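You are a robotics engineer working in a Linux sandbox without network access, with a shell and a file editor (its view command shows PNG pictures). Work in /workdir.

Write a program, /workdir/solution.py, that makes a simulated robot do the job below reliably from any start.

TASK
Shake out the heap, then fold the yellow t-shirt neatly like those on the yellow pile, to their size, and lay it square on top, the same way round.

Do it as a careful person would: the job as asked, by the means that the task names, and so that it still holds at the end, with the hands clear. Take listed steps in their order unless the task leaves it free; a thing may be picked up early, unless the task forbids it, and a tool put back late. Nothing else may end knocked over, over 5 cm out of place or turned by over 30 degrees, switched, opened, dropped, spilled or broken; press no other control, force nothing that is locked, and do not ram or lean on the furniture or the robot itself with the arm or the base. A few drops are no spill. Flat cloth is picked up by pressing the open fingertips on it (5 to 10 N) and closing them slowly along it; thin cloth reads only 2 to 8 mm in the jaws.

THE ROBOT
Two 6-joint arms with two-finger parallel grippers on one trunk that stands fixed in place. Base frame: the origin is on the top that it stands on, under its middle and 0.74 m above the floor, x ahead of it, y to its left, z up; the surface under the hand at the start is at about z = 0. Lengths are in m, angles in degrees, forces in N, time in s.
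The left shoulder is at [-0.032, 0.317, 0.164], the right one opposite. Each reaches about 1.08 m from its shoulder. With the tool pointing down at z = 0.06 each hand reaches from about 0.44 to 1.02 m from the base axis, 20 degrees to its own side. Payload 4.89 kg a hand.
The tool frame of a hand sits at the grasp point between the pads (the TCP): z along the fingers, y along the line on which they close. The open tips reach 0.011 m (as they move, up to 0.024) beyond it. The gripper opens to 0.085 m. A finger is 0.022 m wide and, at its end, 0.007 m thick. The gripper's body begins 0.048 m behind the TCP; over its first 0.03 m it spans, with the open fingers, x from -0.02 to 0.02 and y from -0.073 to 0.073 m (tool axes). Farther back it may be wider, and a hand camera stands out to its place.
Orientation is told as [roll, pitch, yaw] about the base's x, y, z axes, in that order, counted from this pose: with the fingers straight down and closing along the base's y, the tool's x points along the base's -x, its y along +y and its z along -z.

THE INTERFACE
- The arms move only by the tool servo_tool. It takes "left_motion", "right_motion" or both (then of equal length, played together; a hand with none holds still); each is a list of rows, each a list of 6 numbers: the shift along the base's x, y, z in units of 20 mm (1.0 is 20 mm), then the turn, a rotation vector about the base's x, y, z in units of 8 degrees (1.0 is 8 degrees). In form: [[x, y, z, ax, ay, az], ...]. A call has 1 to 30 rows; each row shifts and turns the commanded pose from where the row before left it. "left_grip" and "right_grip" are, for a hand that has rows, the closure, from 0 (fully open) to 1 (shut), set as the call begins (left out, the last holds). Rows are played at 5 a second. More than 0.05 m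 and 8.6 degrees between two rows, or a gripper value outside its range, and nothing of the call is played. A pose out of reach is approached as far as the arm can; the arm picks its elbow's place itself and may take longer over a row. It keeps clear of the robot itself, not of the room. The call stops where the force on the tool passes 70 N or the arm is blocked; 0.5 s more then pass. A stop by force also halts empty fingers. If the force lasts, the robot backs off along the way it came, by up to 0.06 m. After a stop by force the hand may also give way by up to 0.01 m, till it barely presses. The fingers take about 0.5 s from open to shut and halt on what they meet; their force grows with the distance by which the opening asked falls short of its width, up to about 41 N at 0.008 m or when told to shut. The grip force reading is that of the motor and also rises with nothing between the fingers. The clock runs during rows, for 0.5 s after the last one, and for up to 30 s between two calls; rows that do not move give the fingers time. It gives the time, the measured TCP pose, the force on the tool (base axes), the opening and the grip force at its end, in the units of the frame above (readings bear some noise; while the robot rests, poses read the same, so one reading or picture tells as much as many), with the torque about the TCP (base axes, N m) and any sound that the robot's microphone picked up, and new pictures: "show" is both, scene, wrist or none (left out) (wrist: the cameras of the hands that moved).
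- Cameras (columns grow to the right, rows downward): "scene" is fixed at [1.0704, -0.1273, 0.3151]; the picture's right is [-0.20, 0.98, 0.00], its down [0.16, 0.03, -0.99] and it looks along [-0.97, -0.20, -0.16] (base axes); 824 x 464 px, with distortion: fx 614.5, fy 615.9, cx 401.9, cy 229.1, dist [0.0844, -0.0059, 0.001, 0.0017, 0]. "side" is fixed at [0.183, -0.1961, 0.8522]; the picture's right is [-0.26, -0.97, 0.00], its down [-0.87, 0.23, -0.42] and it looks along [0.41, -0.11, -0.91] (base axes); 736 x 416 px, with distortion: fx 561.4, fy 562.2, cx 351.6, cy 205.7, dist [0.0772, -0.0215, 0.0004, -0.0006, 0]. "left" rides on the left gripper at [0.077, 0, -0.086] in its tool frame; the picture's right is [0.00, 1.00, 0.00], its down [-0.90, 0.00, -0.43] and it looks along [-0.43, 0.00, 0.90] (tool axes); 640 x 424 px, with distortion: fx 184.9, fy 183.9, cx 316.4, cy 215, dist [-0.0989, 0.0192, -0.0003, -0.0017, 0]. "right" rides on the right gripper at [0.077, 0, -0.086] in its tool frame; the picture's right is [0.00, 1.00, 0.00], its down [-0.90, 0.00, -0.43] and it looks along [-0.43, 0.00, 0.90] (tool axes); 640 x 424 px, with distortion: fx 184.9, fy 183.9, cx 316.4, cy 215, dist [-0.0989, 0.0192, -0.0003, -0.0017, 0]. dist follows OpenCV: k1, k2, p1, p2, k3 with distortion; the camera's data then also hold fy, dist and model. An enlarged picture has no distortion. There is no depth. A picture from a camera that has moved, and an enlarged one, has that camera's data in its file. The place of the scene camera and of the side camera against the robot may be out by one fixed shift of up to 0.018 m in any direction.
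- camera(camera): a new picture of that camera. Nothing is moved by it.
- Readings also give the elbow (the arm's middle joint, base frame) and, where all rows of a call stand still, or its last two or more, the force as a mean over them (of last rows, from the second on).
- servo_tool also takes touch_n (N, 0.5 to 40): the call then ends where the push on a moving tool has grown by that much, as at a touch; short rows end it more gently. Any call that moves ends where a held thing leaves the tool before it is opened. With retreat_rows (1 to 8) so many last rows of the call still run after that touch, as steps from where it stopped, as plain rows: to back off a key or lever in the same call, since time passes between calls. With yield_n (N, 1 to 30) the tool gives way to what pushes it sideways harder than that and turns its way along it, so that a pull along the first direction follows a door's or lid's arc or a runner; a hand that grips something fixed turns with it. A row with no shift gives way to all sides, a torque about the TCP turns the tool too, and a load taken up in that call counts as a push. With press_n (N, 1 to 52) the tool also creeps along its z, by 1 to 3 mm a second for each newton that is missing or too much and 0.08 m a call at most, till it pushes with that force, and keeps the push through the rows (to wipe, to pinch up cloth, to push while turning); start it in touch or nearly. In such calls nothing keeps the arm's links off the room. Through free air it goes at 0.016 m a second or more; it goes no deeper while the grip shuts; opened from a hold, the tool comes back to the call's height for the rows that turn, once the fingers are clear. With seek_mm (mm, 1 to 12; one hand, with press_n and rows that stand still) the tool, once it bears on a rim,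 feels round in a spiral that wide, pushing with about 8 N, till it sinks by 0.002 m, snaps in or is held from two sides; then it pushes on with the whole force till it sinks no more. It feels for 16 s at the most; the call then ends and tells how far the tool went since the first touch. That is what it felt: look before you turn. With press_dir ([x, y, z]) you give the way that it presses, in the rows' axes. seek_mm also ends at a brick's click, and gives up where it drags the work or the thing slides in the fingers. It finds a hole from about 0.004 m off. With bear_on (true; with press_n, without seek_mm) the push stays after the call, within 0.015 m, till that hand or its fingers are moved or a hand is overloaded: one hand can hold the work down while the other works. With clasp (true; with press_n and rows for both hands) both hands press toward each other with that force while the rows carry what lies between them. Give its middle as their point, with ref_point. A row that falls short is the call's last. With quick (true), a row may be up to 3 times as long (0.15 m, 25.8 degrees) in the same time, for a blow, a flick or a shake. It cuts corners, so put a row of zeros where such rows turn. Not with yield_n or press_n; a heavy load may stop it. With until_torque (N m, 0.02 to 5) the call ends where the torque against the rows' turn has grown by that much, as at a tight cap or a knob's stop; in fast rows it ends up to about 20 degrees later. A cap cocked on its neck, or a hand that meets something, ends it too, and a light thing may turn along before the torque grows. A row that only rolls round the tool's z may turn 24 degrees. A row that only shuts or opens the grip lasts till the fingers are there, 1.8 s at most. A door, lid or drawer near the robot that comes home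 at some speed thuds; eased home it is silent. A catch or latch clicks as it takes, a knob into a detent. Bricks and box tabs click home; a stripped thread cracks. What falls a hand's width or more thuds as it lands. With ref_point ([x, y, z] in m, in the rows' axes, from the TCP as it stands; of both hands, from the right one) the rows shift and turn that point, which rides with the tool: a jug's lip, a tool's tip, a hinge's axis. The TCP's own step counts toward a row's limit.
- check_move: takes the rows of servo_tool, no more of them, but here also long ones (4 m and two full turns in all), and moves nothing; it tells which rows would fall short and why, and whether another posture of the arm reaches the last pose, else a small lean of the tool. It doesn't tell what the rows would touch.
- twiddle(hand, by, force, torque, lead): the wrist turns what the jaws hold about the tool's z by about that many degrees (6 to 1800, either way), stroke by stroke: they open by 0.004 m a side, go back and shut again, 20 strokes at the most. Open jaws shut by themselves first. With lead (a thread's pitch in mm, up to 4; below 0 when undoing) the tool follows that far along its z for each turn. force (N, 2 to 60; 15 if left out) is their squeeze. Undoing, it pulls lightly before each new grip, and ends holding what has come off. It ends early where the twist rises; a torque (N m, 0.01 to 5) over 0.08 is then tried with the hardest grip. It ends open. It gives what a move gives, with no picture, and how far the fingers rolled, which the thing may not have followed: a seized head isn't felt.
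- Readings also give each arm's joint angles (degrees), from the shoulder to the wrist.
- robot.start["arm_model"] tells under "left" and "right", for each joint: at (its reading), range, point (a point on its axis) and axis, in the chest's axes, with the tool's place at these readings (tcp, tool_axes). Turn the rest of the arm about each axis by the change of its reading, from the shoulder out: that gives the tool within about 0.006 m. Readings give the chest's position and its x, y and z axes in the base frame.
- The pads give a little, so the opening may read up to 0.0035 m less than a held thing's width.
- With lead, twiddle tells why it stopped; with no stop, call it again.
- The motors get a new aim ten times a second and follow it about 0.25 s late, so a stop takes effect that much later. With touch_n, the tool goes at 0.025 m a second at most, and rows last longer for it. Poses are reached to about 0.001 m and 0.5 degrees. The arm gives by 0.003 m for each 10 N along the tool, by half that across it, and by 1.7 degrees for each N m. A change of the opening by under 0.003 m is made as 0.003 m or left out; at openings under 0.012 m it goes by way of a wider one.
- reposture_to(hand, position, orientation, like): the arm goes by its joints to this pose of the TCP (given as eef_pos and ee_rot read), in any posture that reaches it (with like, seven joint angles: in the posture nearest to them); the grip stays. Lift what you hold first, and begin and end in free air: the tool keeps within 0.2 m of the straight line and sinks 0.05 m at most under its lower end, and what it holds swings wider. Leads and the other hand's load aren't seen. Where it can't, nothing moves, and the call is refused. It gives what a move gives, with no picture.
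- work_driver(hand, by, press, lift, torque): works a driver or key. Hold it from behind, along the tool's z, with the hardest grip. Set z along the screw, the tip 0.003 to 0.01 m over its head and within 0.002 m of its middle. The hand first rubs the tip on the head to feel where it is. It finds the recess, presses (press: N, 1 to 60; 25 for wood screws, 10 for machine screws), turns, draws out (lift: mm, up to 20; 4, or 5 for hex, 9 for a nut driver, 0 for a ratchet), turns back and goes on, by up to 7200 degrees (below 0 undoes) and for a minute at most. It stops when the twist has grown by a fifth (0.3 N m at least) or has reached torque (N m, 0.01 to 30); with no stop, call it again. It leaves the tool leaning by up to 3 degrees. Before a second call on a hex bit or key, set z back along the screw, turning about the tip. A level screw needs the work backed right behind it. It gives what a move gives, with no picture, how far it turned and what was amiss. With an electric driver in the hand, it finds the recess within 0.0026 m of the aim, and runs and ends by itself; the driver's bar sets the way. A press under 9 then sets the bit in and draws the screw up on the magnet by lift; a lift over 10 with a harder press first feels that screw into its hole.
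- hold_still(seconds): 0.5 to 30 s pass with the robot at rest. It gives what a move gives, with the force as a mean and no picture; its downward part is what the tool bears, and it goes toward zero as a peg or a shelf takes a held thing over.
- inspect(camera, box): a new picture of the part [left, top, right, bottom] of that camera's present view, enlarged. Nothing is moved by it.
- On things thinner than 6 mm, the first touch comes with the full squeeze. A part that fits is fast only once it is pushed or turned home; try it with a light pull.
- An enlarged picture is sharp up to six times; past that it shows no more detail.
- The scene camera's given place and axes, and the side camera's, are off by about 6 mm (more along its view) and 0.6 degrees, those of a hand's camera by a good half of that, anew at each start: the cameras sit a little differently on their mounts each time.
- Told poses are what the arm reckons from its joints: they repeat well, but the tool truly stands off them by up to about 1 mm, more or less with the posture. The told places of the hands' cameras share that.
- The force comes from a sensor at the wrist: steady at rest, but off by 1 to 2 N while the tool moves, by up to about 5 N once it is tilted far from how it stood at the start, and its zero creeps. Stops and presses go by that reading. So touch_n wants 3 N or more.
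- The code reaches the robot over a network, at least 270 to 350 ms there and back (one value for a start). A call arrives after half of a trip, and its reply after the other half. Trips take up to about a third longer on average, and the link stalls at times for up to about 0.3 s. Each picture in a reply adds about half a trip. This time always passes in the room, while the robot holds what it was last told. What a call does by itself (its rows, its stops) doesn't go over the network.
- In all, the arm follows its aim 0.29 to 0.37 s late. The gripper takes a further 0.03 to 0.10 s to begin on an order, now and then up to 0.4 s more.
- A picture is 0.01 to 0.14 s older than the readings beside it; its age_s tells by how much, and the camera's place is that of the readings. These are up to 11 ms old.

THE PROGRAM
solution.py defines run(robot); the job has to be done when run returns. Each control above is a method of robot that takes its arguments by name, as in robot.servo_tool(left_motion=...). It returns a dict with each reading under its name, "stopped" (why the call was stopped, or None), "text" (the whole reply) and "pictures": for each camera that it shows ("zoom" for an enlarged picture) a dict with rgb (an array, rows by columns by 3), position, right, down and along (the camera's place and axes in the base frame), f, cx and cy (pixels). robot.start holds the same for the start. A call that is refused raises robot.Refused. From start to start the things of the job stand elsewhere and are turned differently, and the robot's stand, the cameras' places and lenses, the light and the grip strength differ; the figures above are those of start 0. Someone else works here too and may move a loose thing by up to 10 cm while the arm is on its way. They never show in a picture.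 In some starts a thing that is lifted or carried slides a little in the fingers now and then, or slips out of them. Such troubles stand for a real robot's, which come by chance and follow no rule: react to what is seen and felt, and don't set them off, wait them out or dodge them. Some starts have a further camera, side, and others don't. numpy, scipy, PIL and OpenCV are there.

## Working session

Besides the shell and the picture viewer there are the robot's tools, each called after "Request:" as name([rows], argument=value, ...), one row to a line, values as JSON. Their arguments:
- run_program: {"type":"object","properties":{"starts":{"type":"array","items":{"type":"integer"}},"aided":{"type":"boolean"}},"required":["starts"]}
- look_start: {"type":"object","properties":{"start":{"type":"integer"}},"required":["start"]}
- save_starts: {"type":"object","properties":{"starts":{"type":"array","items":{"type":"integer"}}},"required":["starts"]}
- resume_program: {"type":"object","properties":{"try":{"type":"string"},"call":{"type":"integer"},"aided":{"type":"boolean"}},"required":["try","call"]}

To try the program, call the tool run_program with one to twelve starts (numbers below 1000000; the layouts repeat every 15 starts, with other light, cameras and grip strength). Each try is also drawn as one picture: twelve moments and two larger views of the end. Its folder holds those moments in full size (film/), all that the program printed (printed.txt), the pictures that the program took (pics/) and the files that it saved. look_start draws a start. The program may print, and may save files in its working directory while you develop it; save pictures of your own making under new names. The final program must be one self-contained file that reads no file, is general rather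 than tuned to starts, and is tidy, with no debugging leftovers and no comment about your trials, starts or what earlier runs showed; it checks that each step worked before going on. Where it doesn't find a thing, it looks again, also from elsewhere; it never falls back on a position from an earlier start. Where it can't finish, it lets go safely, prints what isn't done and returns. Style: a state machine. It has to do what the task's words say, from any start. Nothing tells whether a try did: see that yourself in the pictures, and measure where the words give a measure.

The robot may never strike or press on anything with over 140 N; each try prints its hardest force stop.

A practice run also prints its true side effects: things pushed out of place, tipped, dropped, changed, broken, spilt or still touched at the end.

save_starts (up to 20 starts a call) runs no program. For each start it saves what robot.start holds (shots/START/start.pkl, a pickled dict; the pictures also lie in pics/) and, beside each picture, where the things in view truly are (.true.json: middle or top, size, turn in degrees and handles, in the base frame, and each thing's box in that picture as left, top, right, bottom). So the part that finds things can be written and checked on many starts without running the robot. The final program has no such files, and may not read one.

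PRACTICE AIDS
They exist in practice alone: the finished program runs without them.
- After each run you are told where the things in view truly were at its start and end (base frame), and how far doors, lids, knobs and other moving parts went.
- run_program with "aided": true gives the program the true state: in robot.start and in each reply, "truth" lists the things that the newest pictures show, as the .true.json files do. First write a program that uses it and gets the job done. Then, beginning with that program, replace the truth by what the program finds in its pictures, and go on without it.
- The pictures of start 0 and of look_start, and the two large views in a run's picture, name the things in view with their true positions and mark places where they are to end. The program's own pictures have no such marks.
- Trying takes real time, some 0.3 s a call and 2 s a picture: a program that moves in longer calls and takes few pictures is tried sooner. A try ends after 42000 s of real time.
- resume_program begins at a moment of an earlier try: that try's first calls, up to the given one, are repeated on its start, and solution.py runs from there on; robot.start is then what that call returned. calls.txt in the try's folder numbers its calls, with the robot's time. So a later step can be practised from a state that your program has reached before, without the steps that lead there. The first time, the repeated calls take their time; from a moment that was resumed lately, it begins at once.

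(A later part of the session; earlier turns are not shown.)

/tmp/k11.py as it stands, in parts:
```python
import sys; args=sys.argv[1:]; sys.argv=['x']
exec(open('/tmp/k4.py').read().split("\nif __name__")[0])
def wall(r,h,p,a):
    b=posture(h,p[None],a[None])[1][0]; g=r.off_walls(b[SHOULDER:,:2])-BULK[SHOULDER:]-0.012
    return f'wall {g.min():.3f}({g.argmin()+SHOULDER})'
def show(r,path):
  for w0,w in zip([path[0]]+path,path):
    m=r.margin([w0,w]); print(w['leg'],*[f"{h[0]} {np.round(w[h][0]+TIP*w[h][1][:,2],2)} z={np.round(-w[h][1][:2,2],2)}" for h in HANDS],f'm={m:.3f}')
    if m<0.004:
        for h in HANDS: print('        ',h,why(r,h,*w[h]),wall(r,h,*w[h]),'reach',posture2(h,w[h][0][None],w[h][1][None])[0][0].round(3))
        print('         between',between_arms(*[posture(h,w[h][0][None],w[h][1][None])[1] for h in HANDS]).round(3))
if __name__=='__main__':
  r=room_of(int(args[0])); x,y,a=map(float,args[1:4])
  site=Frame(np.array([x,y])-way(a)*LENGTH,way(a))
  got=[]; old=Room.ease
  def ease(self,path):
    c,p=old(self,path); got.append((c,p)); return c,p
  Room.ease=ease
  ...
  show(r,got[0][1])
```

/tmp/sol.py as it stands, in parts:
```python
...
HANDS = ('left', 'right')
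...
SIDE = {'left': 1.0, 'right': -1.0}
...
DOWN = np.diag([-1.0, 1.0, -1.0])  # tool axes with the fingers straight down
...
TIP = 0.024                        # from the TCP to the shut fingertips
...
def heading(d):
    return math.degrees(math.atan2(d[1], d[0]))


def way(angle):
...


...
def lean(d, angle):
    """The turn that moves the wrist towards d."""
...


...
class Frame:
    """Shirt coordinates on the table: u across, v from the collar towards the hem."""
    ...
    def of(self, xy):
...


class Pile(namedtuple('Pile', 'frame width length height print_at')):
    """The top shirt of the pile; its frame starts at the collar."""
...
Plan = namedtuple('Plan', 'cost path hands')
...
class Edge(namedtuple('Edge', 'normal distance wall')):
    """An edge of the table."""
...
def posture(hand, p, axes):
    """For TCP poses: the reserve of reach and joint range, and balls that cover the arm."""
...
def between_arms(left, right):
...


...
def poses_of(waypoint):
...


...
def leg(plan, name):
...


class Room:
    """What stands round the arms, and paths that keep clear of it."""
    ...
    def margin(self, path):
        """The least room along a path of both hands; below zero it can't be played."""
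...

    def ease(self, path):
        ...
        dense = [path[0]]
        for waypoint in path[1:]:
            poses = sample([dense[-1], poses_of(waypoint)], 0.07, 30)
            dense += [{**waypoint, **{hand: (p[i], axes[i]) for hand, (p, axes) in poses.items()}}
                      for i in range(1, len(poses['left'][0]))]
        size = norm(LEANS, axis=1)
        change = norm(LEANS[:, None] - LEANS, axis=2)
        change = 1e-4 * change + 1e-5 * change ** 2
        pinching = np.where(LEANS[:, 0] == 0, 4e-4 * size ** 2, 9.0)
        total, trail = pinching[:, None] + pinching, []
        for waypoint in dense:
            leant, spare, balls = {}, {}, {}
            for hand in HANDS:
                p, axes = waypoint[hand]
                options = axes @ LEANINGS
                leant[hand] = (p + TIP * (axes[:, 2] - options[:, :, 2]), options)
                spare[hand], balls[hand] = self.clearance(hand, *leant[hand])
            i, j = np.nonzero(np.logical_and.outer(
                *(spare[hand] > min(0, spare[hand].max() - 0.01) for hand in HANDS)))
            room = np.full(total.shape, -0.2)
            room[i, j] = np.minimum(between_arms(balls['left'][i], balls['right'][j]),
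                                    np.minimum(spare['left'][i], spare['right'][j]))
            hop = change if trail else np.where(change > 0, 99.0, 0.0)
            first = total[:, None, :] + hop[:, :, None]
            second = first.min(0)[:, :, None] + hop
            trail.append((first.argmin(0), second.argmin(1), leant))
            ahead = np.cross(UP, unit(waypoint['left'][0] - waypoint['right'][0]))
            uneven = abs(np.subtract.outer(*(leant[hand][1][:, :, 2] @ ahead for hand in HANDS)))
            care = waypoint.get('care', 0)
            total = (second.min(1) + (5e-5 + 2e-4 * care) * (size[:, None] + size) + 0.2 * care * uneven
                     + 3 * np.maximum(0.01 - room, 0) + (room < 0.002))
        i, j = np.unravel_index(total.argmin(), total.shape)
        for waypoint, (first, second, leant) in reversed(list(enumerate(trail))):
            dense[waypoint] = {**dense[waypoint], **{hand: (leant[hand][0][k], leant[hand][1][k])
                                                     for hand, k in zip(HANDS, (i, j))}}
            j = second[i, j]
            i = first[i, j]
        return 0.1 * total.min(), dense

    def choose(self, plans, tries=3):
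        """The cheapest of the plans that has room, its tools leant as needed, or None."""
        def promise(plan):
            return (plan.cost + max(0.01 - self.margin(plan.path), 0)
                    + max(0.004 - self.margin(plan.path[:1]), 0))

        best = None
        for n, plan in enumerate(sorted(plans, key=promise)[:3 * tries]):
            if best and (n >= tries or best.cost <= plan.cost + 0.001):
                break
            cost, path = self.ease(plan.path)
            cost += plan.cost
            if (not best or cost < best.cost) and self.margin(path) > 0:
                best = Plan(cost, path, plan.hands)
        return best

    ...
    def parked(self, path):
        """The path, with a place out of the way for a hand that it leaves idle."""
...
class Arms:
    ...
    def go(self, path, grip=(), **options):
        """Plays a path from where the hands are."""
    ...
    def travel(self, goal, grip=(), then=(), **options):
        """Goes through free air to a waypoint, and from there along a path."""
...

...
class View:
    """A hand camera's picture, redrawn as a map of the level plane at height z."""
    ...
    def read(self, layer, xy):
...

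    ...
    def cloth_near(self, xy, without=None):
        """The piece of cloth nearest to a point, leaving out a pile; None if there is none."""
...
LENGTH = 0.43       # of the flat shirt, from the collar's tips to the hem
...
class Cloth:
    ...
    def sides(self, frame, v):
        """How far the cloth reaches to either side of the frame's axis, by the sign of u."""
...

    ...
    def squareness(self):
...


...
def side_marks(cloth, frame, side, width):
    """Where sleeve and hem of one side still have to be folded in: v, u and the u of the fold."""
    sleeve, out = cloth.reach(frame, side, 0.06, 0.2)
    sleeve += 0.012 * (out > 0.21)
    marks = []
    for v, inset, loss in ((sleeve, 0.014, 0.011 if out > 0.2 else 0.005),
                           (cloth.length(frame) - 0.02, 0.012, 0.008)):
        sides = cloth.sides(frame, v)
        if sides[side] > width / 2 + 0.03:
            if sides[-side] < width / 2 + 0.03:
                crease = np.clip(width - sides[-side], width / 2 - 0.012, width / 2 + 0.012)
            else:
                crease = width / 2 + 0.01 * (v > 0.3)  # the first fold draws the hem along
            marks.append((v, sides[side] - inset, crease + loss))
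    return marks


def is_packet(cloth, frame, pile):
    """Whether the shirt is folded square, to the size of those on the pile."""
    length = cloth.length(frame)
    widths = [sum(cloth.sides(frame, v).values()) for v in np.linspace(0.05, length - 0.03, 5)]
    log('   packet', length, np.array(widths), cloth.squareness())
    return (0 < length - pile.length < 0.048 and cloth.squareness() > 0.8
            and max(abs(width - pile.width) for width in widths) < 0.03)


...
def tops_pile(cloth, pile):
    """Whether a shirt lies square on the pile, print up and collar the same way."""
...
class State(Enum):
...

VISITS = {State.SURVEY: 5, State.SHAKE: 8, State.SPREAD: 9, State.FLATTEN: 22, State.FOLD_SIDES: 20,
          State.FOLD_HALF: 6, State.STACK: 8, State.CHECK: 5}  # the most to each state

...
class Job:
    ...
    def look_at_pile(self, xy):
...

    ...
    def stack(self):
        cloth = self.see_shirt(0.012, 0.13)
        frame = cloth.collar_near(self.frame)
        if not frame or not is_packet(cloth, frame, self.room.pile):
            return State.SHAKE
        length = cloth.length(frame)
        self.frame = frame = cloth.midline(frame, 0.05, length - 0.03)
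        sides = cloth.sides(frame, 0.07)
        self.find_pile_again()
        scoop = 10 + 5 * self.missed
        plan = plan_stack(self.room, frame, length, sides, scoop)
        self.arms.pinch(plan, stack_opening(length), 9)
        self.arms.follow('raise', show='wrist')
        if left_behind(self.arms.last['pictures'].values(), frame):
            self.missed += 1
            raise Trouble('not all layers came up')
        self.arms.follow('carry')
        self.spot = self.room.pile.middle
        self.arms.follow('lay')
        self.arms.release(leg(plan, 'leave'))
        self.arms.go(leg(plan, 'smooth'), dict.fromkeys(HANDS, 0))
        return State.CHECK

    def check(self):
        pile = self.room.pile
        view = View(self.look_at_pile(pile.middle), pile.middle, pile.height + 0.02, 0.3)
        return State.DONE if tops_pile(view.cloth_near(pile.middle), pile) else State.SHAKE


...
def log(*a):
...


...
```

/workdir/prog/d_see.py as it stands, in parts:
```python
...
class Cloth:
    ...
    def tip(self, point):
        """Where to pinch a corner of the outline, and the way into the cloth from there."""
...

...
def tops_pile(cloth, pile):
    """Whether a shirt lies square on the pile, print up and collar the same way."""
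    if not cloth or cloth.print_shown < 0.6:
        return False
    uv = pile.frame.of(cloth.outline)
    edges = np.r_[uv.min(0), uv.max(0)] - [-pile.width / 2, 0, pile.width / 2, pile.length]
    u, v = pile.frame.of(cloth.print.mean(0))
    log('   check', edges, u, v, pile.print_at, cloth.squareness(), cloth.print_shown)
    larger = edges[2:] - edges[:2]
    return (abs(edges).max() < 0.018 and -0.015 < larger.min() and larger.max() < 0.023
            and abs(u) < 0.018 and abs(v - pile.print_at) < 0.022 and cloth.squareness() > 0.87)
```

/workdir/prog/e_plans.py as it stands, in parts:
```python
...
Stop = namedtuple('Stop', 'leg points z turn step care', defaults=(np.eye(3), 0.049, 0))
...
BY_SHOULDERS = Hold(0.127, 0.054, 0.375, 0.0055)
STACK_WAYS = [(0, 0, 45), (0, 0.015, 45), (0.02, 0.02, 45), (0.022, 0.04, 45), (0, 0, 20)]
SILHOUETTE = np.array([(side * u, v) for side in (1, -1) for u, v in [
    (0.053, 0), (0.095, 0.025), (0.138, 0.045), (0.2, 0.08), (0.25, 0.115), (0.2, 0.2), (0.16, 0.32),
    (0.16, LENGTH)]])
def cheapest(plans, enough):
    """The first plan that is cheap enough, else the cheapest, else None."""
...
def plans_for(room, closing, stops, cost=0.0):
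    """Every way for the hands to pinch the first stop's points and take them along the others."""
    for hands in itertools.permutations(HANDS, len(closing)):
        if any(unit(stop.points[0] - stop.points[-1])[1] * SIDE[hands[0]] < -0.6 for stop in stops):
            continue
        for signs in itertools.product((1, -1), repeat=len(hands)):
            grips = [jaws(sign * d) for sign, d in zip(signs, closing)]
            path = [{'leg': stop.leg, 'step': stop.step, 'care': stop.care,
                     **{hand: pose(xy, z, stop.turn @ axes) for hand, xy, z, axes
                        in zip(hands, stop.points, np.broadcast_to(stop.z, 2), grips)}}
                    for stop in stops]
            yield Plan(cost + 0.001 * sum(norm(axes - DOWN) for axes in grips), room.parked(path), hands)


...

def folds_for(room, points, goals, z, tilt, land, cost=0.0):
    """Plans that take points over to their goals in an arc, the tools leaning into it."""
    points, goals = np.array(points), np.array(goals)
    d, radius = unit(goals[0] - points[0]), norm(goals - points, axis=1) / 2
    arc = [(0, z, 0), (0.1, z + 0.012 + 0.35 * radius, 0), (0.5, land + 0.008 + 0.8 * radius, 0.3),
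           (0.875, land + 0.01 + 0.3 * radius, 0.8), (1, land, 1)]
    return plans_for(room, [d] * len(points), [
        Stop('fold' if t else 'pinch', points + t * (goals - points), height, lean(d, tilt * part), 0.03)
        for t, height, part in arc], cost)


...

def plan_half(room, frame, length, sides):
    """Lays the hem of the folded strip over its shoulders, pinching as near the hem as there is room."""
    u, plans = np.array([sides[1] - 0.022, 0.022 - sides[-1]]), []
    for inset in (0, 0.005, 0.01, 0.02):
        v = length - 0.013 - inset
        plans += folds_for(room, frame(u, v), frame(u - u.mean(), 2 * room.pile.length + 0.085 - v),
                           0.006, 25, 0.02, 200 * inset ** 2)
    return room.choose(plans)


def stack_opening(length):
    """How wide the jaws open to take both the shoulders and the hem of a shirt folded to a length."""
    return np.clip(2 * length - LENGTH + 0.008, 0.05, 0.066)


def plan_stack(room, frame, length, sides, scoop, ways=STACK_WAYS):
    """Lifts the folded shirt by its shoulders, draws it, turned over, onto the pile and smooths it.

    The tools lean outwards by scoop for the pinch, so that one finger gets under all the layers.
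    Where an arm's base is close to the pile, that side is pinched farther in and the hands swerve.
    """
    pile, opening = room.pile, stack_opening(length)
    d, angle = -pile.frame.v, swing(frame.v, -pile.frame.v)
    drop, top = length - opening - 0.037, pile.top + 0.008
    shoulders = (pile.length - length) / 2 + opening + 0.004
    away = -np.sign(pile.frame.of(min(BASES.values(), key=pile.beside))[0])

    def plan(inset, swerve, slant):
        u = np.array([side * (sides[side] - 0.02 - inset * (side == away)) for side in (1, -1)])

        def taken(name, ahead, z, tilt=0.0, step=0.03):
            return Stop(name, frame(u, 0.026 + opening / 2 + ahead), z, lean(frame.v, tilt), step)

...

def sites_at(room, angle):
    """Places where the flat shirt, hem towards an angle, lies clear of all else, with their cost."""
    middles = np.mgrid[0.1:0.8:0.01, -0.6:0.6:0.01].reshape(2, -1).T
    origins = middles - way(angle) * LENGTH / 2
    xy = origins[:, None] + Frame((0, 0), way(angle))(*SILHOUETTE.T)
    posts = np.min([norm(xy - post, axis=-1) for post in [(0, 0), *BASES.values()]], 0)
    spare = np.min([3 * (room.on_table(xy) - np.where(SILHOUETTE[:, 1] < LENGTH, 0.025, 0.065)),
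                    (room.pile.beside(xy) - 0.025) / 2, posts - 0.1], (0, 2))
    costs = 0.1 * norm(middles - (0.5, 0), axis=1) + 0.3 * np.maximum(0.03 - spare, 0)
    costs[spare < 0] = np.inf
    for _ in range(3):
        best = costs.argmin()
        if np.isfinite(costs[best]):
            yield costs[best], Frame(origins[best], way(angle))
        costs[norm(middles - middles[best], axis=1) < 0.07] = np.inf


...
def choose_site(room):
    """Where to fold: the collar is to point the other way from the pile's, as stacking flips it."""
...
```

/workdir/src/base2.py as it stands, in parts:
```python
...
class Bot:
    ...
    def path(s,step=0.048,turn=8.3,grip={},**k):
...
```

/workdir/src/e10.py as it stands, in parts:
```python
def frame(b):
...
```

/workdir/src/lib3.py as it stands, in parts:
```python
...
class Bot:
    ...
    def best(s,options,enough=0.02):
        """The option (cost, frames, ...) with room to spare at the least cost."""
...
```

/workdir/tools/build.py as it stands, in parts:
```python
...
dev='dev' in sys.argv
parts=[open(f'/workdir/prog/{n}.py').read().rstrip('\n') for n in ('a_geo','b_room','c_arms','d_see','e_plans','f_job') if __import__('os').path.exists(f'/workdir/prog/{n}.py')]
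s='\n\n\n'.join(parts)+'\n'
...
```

```bash
cd /workdir; cp -r prog prog_v4; python - <<'EOF'
def sub(f,a,b,n=1):
    s=open(f).read(); assert s.count(a)>=1,(f,a); open(f,'w').write(s.replace(a,b,n))
A,B,C,D,E,F=(f'prog/{n}.py' for n in 'a_geo b_room c_arms d_see e_plans f_job'.split())
sub(B,"4e-4 * size ** 2, 9.0)","4e-4 * size ** 2, 99.0)")
sub(B,"np.where(change > 0, 99.0, 0.0)","np.where(change > 0, 999.0, 0.0)")
sub(B,'''                     + 3 * np.maximum(0.01 - room, 0) + (room < 0.002))
''','''                     + 3 * np.maximum(0.01 - room, 0) + 0.5 * (room < 0.003) + 50 * (room < 0))
            if total.min() > 50:
                return math.inf, path
''')
sub(B,'''                *(spare[hand] > min(0, spare[hand].max() - 0.01) for hand in HANDS)))''','''                *(spare[hand] > 0 for hand in HANDS)))''')
sub(B,'''            i, j = np.nonzero(np.logical_and.outer(
                *(spare[hand] > 0 for hand in HANDS)))''','''            i, j = np.nonzero(np.outer(spare['left'] > 0, spare['right'] > 0))''')
sub(B,"enumerate(sorted(plans, key=promise)[:3 * tries])","enumerate(sorted(plans, key=promise))")
sub(B,"if (not best or cost < best.cost) and self.margin(path) > 0:","if cost < (best.cost if best else math.inf) and self.margin(path) > 0:")
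sub(E,'''            yield Plan(cost + 0.001 * sum(norm(axes - DOWN) for axes in grips), room.parked(path), hands)''',
'''            across = len(hands) == 1 and stops[0].points[0][1] * SIDE[hands[0]] < 0
            yield Plan(cost + 0.003 * across + 0.001 * sum(norm(axes - DOWN) for axes in grips),
                       room.parked(path), hands)''')
sub(E,'''def folds_for(room, points, goals, z, tilt, land, cost=0.0):
    """Plans that take points over to their goals in an arc, the tools leaning into it."""''','''def folds_for(room, points, goals, z, tilt, land, cost, splay=0):
    """Plans that take points over to their goals in an arc, the tools leaning into it.

    The jaws close along the way to the goals, or turned apart from it by splay.
    """''')
sub(E,'''    return plans_for(room, [d] * len(points), [''','''    return plans_for(room, [way(heading(d) + s * splay) for s in (-1, 1)[:len(points)]], [''')
s=open(E).read()
a=s.index("def plan_half"); b=s.index("def stack_opening")
s=s[:a]+'''def plan_half(room, frame, length, sides):
    """Lays the hem of the folded strip over its shoulders, pinching as near the hem as there is room.

    Close to an arm's base the jaws close aslant, which lets the tools lean away from it.
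    """
    u, goal = np.array([sides[1] - 0.022, 0.022 - sides[-1]]), 2 * room.pile.length + 0.088

    def plans(splay):
        for inset in (0, 0.005, 0.01, 0.02):
            v = length - 0.013 - inset
            yield from folds_for(room, frame(u, v), frame(u - u.mean(), goal - v), 0.006, 25, 0.02,
                                 200 * inset ** 2 + splay / 1500, splay)

    return cheapest((room.choose(plans(splay)) for splay in (0, 45, 60)), 0.11)


'''+s[b:]
s=s.replace("0.008, 0.05, 0.066)","0.008, 0.05, 0.07)")
s=s.replace("/ 2 + opening + 0.004","/ 2 + opening + 0.016")
s=s.replace('''def sites_at(room, angle):''','''def plan_stroke(room):
    """One hand, its fingers side by side, strokes the collar on the pile flat."""
    pile = room.pile
    return room.choose(plans_for(room, [pile.frame.u], [
        Stop('smooth', [pile.frame(0, v)], pile.top + z, lean(-pile.frame.v, 30), step)
        for v, z, step in ((0.06, 0.08, 0.049), (0.06, 0.022, 0.015), (-0.02, 0.016, 0.008),
                           (-0.03, 0.08, 0.049))]))


def sites_at(room, angle):''')
s=s.replace('''    costs = 0.1 * norm(middles - (0.5, 0), axis=1) + 0.3 * np.maximum(0.03 - spare, 0)
''','''    costs = (0.1 * norm(middles - (0.5, 0), axis=1) + 0.3 * np.maximum(0.03 - spare, 0)
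             + 0.5 * np.maximum(0.25 - posts[:, SILHOUETTE[:, 1] == LENGTH].min(1), 0))
''')
open(E,'w').write(s)
sub(F,'''        self.arms.go(leg(plan, 'smooth'), dict.fromkeys(HANDS, 0))
        return State.CHECK
''','''        self.arms.go(leg(plan, 'smooth'), dict.fromkeys(HANDS, 0))
        return State.CHECK

    def stroke_collar(self):
        plan = plan_stroke(self.room)
        if plan:
            self.arms.travel(poses_of(plan.path[0]), dict.fromkeys(plan.hands, 0.045), plan.path[1:])
''')
sub(F,'''    def check(self):
        pile = self.room.pile
        view = View(self.look_at_pile(pile.middle), pile.middle, pile.height + 0.02, 0.3)''','''    def check(self):
        pile = self.room.pile
        log('before', tops_pile(View(self.look_at_pile(pile.middle), pile.middle, pile.top + 0.018, 0.3).cloth_near(pile.middle), pile))
        self.stroke_collar()
        view = View(self.look_at_pile(pile.middle), pile.middle, pile.top + 0.018, 0.3)''')
sub(D,"abs(v - pile.print_at) < 0.022","-0.028 < v - pile.print_at < 0.013")
sub(D,"cloth.squareness() > 0.8\n","cloth.squareness() > 0.86\n")
sub(D,"0 < length - pile.length < 0.048","0.01 < length - pile.length < 0.045")
sub(D,"crease = np.clip(width - sides[-side], width / 2 - 0.012, width / 2 + 0.012)","crease = width / 2 + np.clip(0.7 * (width / 2 - sides[-side]), -0.01, 0.01)")
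sub(F,'''VISITS = {State.SURVEY: 5, State.SHAKE: 8, State.SPREAD: 9, State.FLATTEN: 22, State.FOLD_SIDES: 20,
          State.FOLD_HALF: 6, State.STACK: 8, State.CHECK: 5}''','''VISITS = {State.SURVEY: 5, State.SHAKE: 12, State.SPREAD: 13, State.FLATTEN: 28, State.FOLD_SIDES: 28,
          State.FOLD_HALF: 8, State.STACK: 9, State.CHECK: 5}''')
EOF
sed -i 's/^STACK_WAYS/STACK_WAYS/' prog/e_plans.py; python tools/build.py dev -o /tmp/sol.py
cat > /tmp/r7.py <<'EOF'
import sys,re,glob,time; ARGS=sys.argv[1:]; sys.argv=['x']
exec(open('/tmp/k11.py').read().split("\nif __name__")[0])
def room_from(d):
    L=open(f'runs/{d}/log.txt').read(); r=Room()
    r.edges=[Edge(way(a),x,w) for a,x,w in eval(re.search(r'^edges (.*)',L,re.M)[1])]
    m=re.search(r'^pile (\[.*?\]) (.*)',L,re.M); h,w,l,z=map(float,m[2].split()); v=way(h)
    r.pile=Pile(Frame(np.array(eval(m[1]))-v*l/2,v),w,l,z,0.145); return r
if __name__=='__main__':
  for d in ARGS:
    t=time.time(); print('\n',d,end=''); r=room_from(d)
    if r.pile.height>0.036 or r.pile.height<0.032: r.pile=r.pile._replace(height=0.034)
    try: s=choose_site(r); p=plan_stroke(r); print('\n  ->',s.o.round(3),round(heading(s.v)),f'{time.time()-t:.1f}s stroke',p and (p.hands,round(p.cost,3)))
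    except Trouble as e: print(e,f'{time.time()-t:.1f}s')
EOF
python /tmp/r7.py 026_start180 024_start165 > /tmp/o1.txt & python /tmp/r7.py 026_start{181,182,186,187,193} 024_start172 025_start167 > /tmp/o2.txt; wait; cat /tmp/o1.txt /tmp/o2.txt | cut -c1-200
```

```text
 026_start180
   site 0.0329 [ 0.605 -0.111] -149     rehearse 0.1829     rehearse 0.0404     rehearse 0.0307     rehearse 0.0052     rehearse 0.0171     rehearse 0.027
   site 0.0359 [ 0.641 -0.164] -159     rehearse 0.118     rehearse 0.0112     rehearse 0.0201     rehearse 0.0044     rehearse 0.0083     rehearse 0.0272
   site 0.0439 [ 0.294 -0.059] -69     rehearse 0.1092     rehearse 0.1044
   site 0.0446 [ 0.271 -0.075] -59     rehearse 0.073     rehearse 0.0753     rehearse 0.0038     rehearse None
   site 0.0469 [ 0.573 -0.06 ] -139     rehearse 0.1691     rehearse 0.041
   site 0.0483 [ 0.23  -0.067] -49     rehearse 0.0379     rehearse 0.074     rehearse 0.0033     rehearse None
   site 0.0486 [ 0.55  -0.413] 131     rehearse 0.0084     rehearse 0.0033     rehearse 0.1034     rehearse None
   site 0.0549 [ 0.28  -0.117] -49     rehearse 0.0725     rehearse 0.045     rehearse 0.0033     rehearse 0.0935
   site 0.0559 [ 0.591 -0.214] -159     rehearse None
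   site 0.058 [ 0.34  -0.039] -79     rehearse 0.1265     rehearse 0.0243     rehearse 0.0046     rehearse None
   site 0.0583 [ 0.201 -0.065] -59     rehearse 0.0921     rehearse None
   site 0.0583 [ 0.651 -0.21 ] -169     rehearse 0.1248     rehearse 0.0022     rehearse 0.0108     rehearse 0.0051     rehearse 0.0158     rehearse 0.0265
   site 0.0585 [ 0.623 -0.11 ] -139     rehearse 0.0918     rehearse 0.0405     rehearse 0.031     rehearse 0.0078
   site 0.0616 [ 0.535 -0.141] -149     rehearse None
   site 0.0626 [ 0.6   -0.463] 131     rehearse 0.026     rehearse 0.0028     rehearse 0.0312     rehearse None
   site 0.0656 [ 0.591 -0.114] -159     rehearse 0.1634
   site 0.0664 [ 0.536 -0.356] 141     rehearse 0.0261     rehearse 0.003     rehearse 0.0363     rehearse None
   site 0.0687 [ 0.48  -0.423] 131     rehearse 0.0269     rehearse 0.0042     rehearse 0.088     rehearse None
   site 0.0717 [ 0.576 -0.074] -129     rehearse 0.1172     rehearse 0.0413
   site 0.0726 [ 0.398 -0.025] -89     rehearse 0.1406     rehearse 0.0936
   site 0.076 [ 0.595 -0.181] -149     rehearse None
   site 0.0771 [ 0.29  -0.089] -79     rehearse 0.1007     rehearse 0.0829
   site 0.0784 [ 0.455 -0.018] -99     rehearse 0.0958     rehearse 0.0868
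   site 0.0794 [ 0.556 -0.073] -119     rehearse 0.1187     rehearse 0.0864
   site 0.0795 [ 0.601 -0.26 ] -169     rehearse None
   site 0.08 [ 0.511 -0.037] -109     rehearse 0.1176     rehearse 0.0865
   site 0.0812 [ 0.224 -0.069] -69     rehearse 0.1642
   site 0.0814 [ 0.586 -0.416] 141     rehearse 0.0272     rehearse 0.0028     rehearse 0.0317     rehearse None
   site 0.0818 [ 0.655 -0.278] -179     rehearse 0.1645
   site 0.0835 [ 0.553 -0.13 ] -139     rehearse None
   site 0.085 [ 0.601 -0.15 ] -169     rehearse 0.2803
   site 0.0932 [ 0.348 -0.075] -89     rehearse 0.1469
   site 0.0966 [ 0.567 -0.346] 151     rehearse 0.0809     rehearse 0.0024     rehearse 0.0315     rehearse None
  -> [ 0.641 -0.164] -159 68.7s stroke (('left',), np.float64(0.057))

 024_start165
   site 0.0294 [ 0.649 -0.159] -158     rehearse 0.1175     rehearse 0.0128     rehearse 0.0305     rehearse 0.0051     rehearse 0.0075     rehearse 0.0282
   site 0.0324 [ 0.602 -0.106] -148     rehearse 0.1831     rehearse 0.0405
   site 0.0428 [ 0.299 -0.061] -68     rehearse 0.0731     rehearse 0.1246
   site 0.044 [ 0.276 -0.068] -58     rehearse 0.0728     rehearse None
   site 0.0468 [ 0.579 -0.056] -138     rehearse 0.1427     rehearse 0.0401     rehearse 0.031
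   site 0.0475 [ 0.236 -0.061] -48     rehearse 0.0226     rehearse 0.0457     rehearse 0.0033     rehearse None
   site 0.0481 [ 0.564 -0.409] 132     rehearse 0.0078     rehearse 0.0032     rehearse 0.0407     rehearse None
   site 0.0486 [ 0.66  -0.205] -168     rehearse 0.0927     rehearse 0.0018     rehearse 0.0103     rehearse 0.0044     rehearse 0.0068     rehearse 0.0278
   site 0.0492 [ 0.286 -0.111] -48     rehearse 0.0765     rehearse 0.0366     rehearse 0.0033     rehearse 0.0468
   site 0.0497 [ 0.345 -0.04 ] -78     rehearse 0.1195     rehearse 0.0239
   site 0.0521 [ 0.206 -0.068] -58     rehearse 0.1012     rehearse None
   site 0.0532 [ 0.599 -0.209] -158     rehearse None
   site 0.0555 [ 0.629 -0.106] -138     rehearse 0.064     rehearse 0.0402     rehearse 0.031     rehearse 0.0085
   site 0.0592 [ 0.599 -0.109] -158     rehearse 0.1556
   site 0.0608 [ 0.532 -0.126] -148     rehearse None
   site 0.0632 [ 0.614 -0.459] 132     rehearse 0.0093     rehearse 0.0027     rehearse 0.0311     rehearse None
   site 0.0654 [ 0.402 -0.025] -88     rehearse 0.1176     rehearse 0.0411
  -> [ 0.66  -0.205] -168 38.5s stroke None

 026_start181
   site 0.0145 [0.245 0.006] 1     rehearse 0.0449     rehearse 0.0     rehearse 0.0     rehearse 0.0018     rehearse 0.0     rehearse 0.0262
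   site 0.0155 [0.245 0.086] 1     rehearse 0.0449     rehearse 0.0     rehearse 0.0     rehearse 0.0018     rehearse 0.0     rehearse 0.0262
   site 0.0157 [0.439 0.221] -79     rehearse 0.0061     rehearse 0.0036     rehearse 0.0879
  -> [0.245 0.006] 1 12.0s stroke (('right',), np.float64(0.001))

 026_start182
   site 0.0117 [0.226 0.033] -6     rehearse 0.0253     rehearse 0.0003     rehearse 0.0003     rehearse 0.0023     rehearse 0.0003     rehearse 0.0542
   site 0.0117 [0.225 0.056] 4     rehearse 0.0247     rehearse 0.0002     rehearse 0.0002     rehearse 0.002     rehearse 0.0002     rehearse 0.0542
   site 0.0143 [0.216 0.113] -6     rehearse 0.0057     rehearse 0.0003     rehearse 0.0003     rehearse 0.0012     rehearse 0.0003     rehearse 0.0542
  -> [0.216 0.113] -6 26.5s stroke (('left',), np.float64(0.004))

 026_start186
   site 0.0144 [0.236 0.015] 4     rehearse 0.0449     rehearse 0.0002     rehearse 0.0002     rehearse 0.003     rehearse 0.0002     rehearse 0.0498
   site 0.0168 [0.221 0.008] 14     rehearse 0.0048     rehearse 0.0007     rehearse 0.0007     rehearse 0.0047     rehearse 0.0007     rehearse 0.0498
  -> [0.221 0.008] 14 9.0s stroke (('right',), np.float64(0.0))

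 026_start187
   site 0.0228 [0.135 0.08 ] -3     rehearse 0.0253     rehearse 0.0006     rehearse 0.0001     rehearse 0.0025     rehearse 0.0001     rehearse 0.07
   site 0.0232 [0.135 0.16 ] -3     rehearse 0.0259     rehearse 0.001     rehearse 0.0192     rehearse 0.0028     rehearse 0.001     rehearse None
   site 0.0243 [0.145 0.01 ] -3     rehearse 0.0849     rehearse 0.0001     rehearse 0.0001     rehearse 0.003     rehearse 0.0001     rehearse 0.068
   site 0.0246 [0.127 0.093] 7     rehearse 0.0066     rehearse 0.0012     rehearse 0.0829     rehearse 0.0125
  -> [0.135 0.08 ] -3 21.3s stroke (('left',), np.float64(0.013))

 026_start193
   site 0.016 [0.236 0.047] -5     rehearse 0.0258     rehearse 0.0002     rehearse 0.0002     rehearse 0.0022     rehearse 0.0002     rehearse 0.0181
   site 0.0181 [0.236 0.06 ] 5     rehearse 0.0258     rehearse 0.0003     rehearse 0.0003     rehearse 0.0028     rehearse 0.0003     rehearse 0.0181
  -> [0.236 0.047] -5 9.1s stroke (('right',), np.float64(0.0))

 024_start172
   site 0.0217 [0.135 0.088] -2     rehearse 0.0252     rehearse 0.0006     rehearse 0.0001     rehearse 0.0028     rehearse 0.0001     rehearse None
   site 0.0234 [0.145 0.018] -2     rehearse 0.0848     rehearse 0.0001     rehearse 0.0001     rehearse 0.003     rehearse 0.0001     rehearse 0.2034
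   site 0.0239 [0.125 0.158] -2     rehearse 0.0059     rehearse 0.001     rehearse 0.0372     rehearse 0.0028     rehearse 0.001     rehearse None
   site 0.0248 [0.127 0.081] 8     rehearse 0.0065     rehearse 0.0012     rehearse 0.0753     rehearse 0.0052     rehearse 0.0004     rehearse None
   site 0.0258 [0.12  0.226] -12     rehearse 0.006     rehearse 0.0019     rehearse 0.0125     rehearse 0.0031     rehearse 0.0024     rehearse None
   site 0.0264 [0.12  0.146] -12     rehearse 0.0055     rehearse 0.0011     rehearse 0.0101     rehearse 0.003     rehearse 0.0015     rehearse None
   site 0.027 [0.341 0.223] -82     rehearse 0.0057     rehearse 0.0037     rehearse None
   site 0.0282 [0.127 0.001] 8     rehearse 0.006     rehearse 0.0008     rehearse 0.005     rehearse 0.0026     rehearse 0.0004     rehearse 0.1538
   site 0.0289 [0.115 0.055] 18     rehearse 0.004     rehearse 0.0017     rehearse 0.0511     rehearse 0.0426     rehearse 0.0009     rehearse None
   site 0.0293 [0.341 0.293] -82     rehearse 0.0153     rehearse 0.0037     rehearse None
   site 0.0295 [0.285 0.295] -72     rehearse 0.0057     rehearse 0.0033     rehearse 0.0033     rehearse None
   site 0.0295 [0.127 0.151] 8     rehearse 0.0075     rehearse 0.0022     rehearse 0.0836     rehearse 0.0134     rehearse 0.0014     rehearse None
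   site 0.0303 [0.121 0.211] -22     rehearse 0.0055     rehearse 0.0106     rehearse 0.0105     rehearse 0.1103     rehearse 0.0021     rehearse None
   site 0.0325 [0.23 0.33] -62     rehearse 0.0064     rehearse 0.0029     rehearse 0.0034     rehearse None
   site 0.033 [ 0.115 -0.025] 18     rehearse 0.004     rehearse 0.0013     rehearse 0.0136     rehearse 0.0141     rehearse 0.0009     rehearse None
   site 0.0332 [0.368 0.235] -92     rehearse 0.0114     rehearse 0.0039     rehearse None
   site 0.0334 [0.12 0.03] 28     rehearse 0.0039     rehearse 0.0023     rehearse 0.0453     rehearse None
   site 0.0343 [0.111 0.281] -22     rehearse 0.0071     rehearse 0.0036     rehearse 0.0106     rehearse 0.0053     rehearse 0.006     rehearse None
   site 0.0343 [0.351 0.363] -82     rehearse 0.0129     rehearse 0.0132     rehearse None
  -> [0.127 0.001] 8 75.7s stroke (('left',), np.float64(0.005))

 025_start167
   site 0.011 [0.225 0.046] 4     rehearse 0.0099     rehearse 0.0002     rehearse 0.0002     rehearse 0.0012     rehearse 0.0002     rehearse 0.1221
   site 0.0111 [0.226 0.034] -6     rehearse 0.0105     rehearse 0.0003     rehearse 0.0003     rehearse 0.0018     rehearse 0.0003     rehearse 0.121
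   site 0.0121 [0.226 0.104] -6     rehearse 0.0105     rehearse 0.0003     rehearse 0.0003     rehearse 0.0018     rehearse 0.0003     rehearse 0.1396
   site 0.0123 [ 0.235 -0.024] 4     rehearse 0.0448     rehearse 0.0002     rehearse 0.0002     rehearse 0.0028     rehearse 0.0002     rehearse 0.1213
   site 0.0158 [0.211 0.029] 14     rehearse 0.004     rehearse 0.0007     rehearse 0.0007     rehearse 0.0031     rehearse 0.0007     rehearse 0.1403
  -> [0.225 0.046] 4 41.4s stroke (('left',), np.float64(0.004))
```

```bash
cd /workdir; cat > /tmp/r8.py <<'EOF'
import sys; A2=sys.argv[1:]; sys.argv=['x']
exec(open('/tmp/r7.py').read().split("\nif __name__")[0])
r=room_from(A2[0]); r.pile=r.pile._replace(height=0.034); pile=r.pile; d=-pile.frame.v
site=Frame((float(A2[1]),float(A2[2])),way(float(A2[3])))
for wy in STACK_WAYS:
    p=plan_stack(r,site,pile.length+0.027,{1:0.09,-1:0.09},10,[wy]); print(wy,p and (round(p.cost,3),round(r.margin(p.path),4)))
path=plan_stack(r,site,pile.length+0.027,{1:0.09,-1:0.09},10).path
for w0,w in zip([path[0]]+path,path):
    o=[]
    for h in HANDS:
        p,a=w[h]; tip=p+TIP*a[:,2]; z=-a[:,2]
        o.append(f"{h[0]} uv={np.round(pile.frame.of(tip[:2]),2)} z={tip[2]:.2f} t={math.degrees(math.atan2(z[:2]@d,z[2])):.0f} s={math.degrees(math.asin(z[:2]@pile.frame.u)):.0f}")
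    m=r.margin([w0,w])
    if m<0.008:
        print(w['leg'],*o,f'm={m:.3f}')
        print('        ',*[f"{h[0]}: {why(r,h,*w[h])}" for h in HANDS],'between',between_arms(*[posture(h,w[h][0][None],w[h][1][None])[1] for h in HANDS]).round(3))
EOF
python /tmp/r8.py 025_start167 0.225 0.046 4 > /tmp/o1.txt & python /tmp/r8.py 024_start172 0.127 0.001 8 > /tmp/o2.txt; wait; cat /tmp/o1.txt /tmp/o2.txt
```

```text
(0, 0, 45) None
(0, 0.015, 45) None
(0.02, 0.02, 45) None
(0.022, 0.04, 45) (np.float64(0.123), np.float64(0.0053))
(0, 0, 20) None
lay l uv=[0.1  0.16] z=0.12 t=4 s=44 r uv=[-0.02  0.16] z=0.12 t=-8 s=14 m=0.007
         l: joints [ 99  20 240  39   2 225] self 0.101(8,30) mast 0.033 r: joints [ 98  16 148  52 141  99] self 0.008(3,39) mast 0.119 between [0.031]
lay l uv=[0.09 0.12] z=0.10 t=49 s=44 r uv=[-0.03  0.12] z=0.10 t=13 s=30 m=0.007
         l: joints [116  28 205   3  24 305] self 0.142(9,30) mast 0.083 r: joints [117  20 142  55 119 159] self 0.021(4,42) mast 0.154 between [0.017]
lay l uv=[0.07 0.07] z=0.08 t=45 s=45 r uv=[-0.05  0.07] z=0.08 t=45 s=15 m=0.005
         l: joints [117  34 208   5  18 343] self 0.166(9,30) mast 0.123 r: joints [150  21 139  61  86 186] self 0.009(4,44) mast 0.174 between [0.023]
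(0, 0, 45) None
(0, 0.015, 45) (np.float64(0.078), np.float64(0.0005))
(0.02, 0.02, 45) None
(0.022, 0.04, 45) None
(0, 0, 20) None
carry l uv=[0.1 0.2] z=0.25 t=47 s=-27 r uv=[-0.04  0.19] z=0.25 t=14 s=-15 m=0.004
         l: joints [ 85  83 105  43 126 487] self 0.222(12,39) mast 0.010 r: joints [ 90  26 143  50 158  27] self 0.058(5,39) mast 0.138 between [0.012]
lay l uv=[0.07 0.24] z=0.19 t=15 s=-30 r uv=[-0.07  0.24] z=0.19 t=15 s=-30 m=0.008
         l: joints [ 70  82 125  59 147 509] self 0.241(13,30) mast 0.008 r: joints [ 52   8 181  61 131  29] self 0.026(2,26) mast 0.183 between [0.015]
lay l uv=[0.08 0.22] z=0.17 t=15 s=-30 r uv=[-0.06  0.22] z=0.17 t=-2 s=-30 m=0.008
         l: joints [ 73  78 128  60 144 503] self 0.240(13,30) mast 0.009 r: joints [ 41  10 181  45 124  68] self 0.041(2,26) mast 0.176 between [0.029]
lay l uv=[0.08 0.19] z=0.15 t=15 s=-30 r uv=[-0.06  0.19] z=0.15 t=-2 s=-30 m=0.005
         l: joints [ 75  75 131  61 142 497] self 0.240(13,30) mast 0.018 r: joints [ 51   4 182  49 134  42] self 0.005(2,26) mast 0.163 between [0.029]
lay l uv=[0.08 0.15] z=0.12 t=22 s=0 r uv=[-0.06  0.15] z=0.12 t=-7 s=-0 m=0.000
         l: joints [ 88  50 163  46 133 384] self 0.217(11,30) mast 0.016 r: joints [ 70  15 158  58 152 100] self 0.013(4,39) mast 0.118 between [0.053]
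lay l uv=[0.08 0.12] z=0.10 t=30 s=30 r uv=[-0.06  0.12] z=0.10 t=13 s=30 m=0.003
         l: joints [103  27 197  24 130 280] self 0.138(9,30) mast 0.011 r: joints [ 99  20 140  62 139 158] self 0.016(4,39) mast 0.089 between [0.029]
lay l uv=[0.07 0.07] z=0.08 t=45 s=45 r uv=[-0.07  0.07] z=0.08 t=26 s=44 m=0.007
         l: joints [114  23 207   5 127 276] self 0.118(8,30) mast 0.022 r: joints [110  23 138  62 120 202] self 0.021(4,44) mast 0.099 between [0.007]
leave l uv=[0.07 0.03] z=0.07 t=45 s=45 r uv=[-0.07  0.03] z=0.07 t=26 s=44 m=0.007
         l: joints [117  27 200   5 121 300] self 0.138(9,30) mast 0.057 r: joints [116  23 138  58 116 207] self 0.026(4,44) mast 0.123 between [0.007]
leave l uv=[ 0.07 -0.01] z=0.07 t=45 s=45 r uv=[-0.07 -0.01] z=0.07 t=12 s=28 m=0.007
         l: joints [119  32 193   6 117 325] self 0.156(9,30) mast 0.092 r: joints [123  16 148  55 115 150] self 0.013(4,42) mast 0.161 between [0.053]
```

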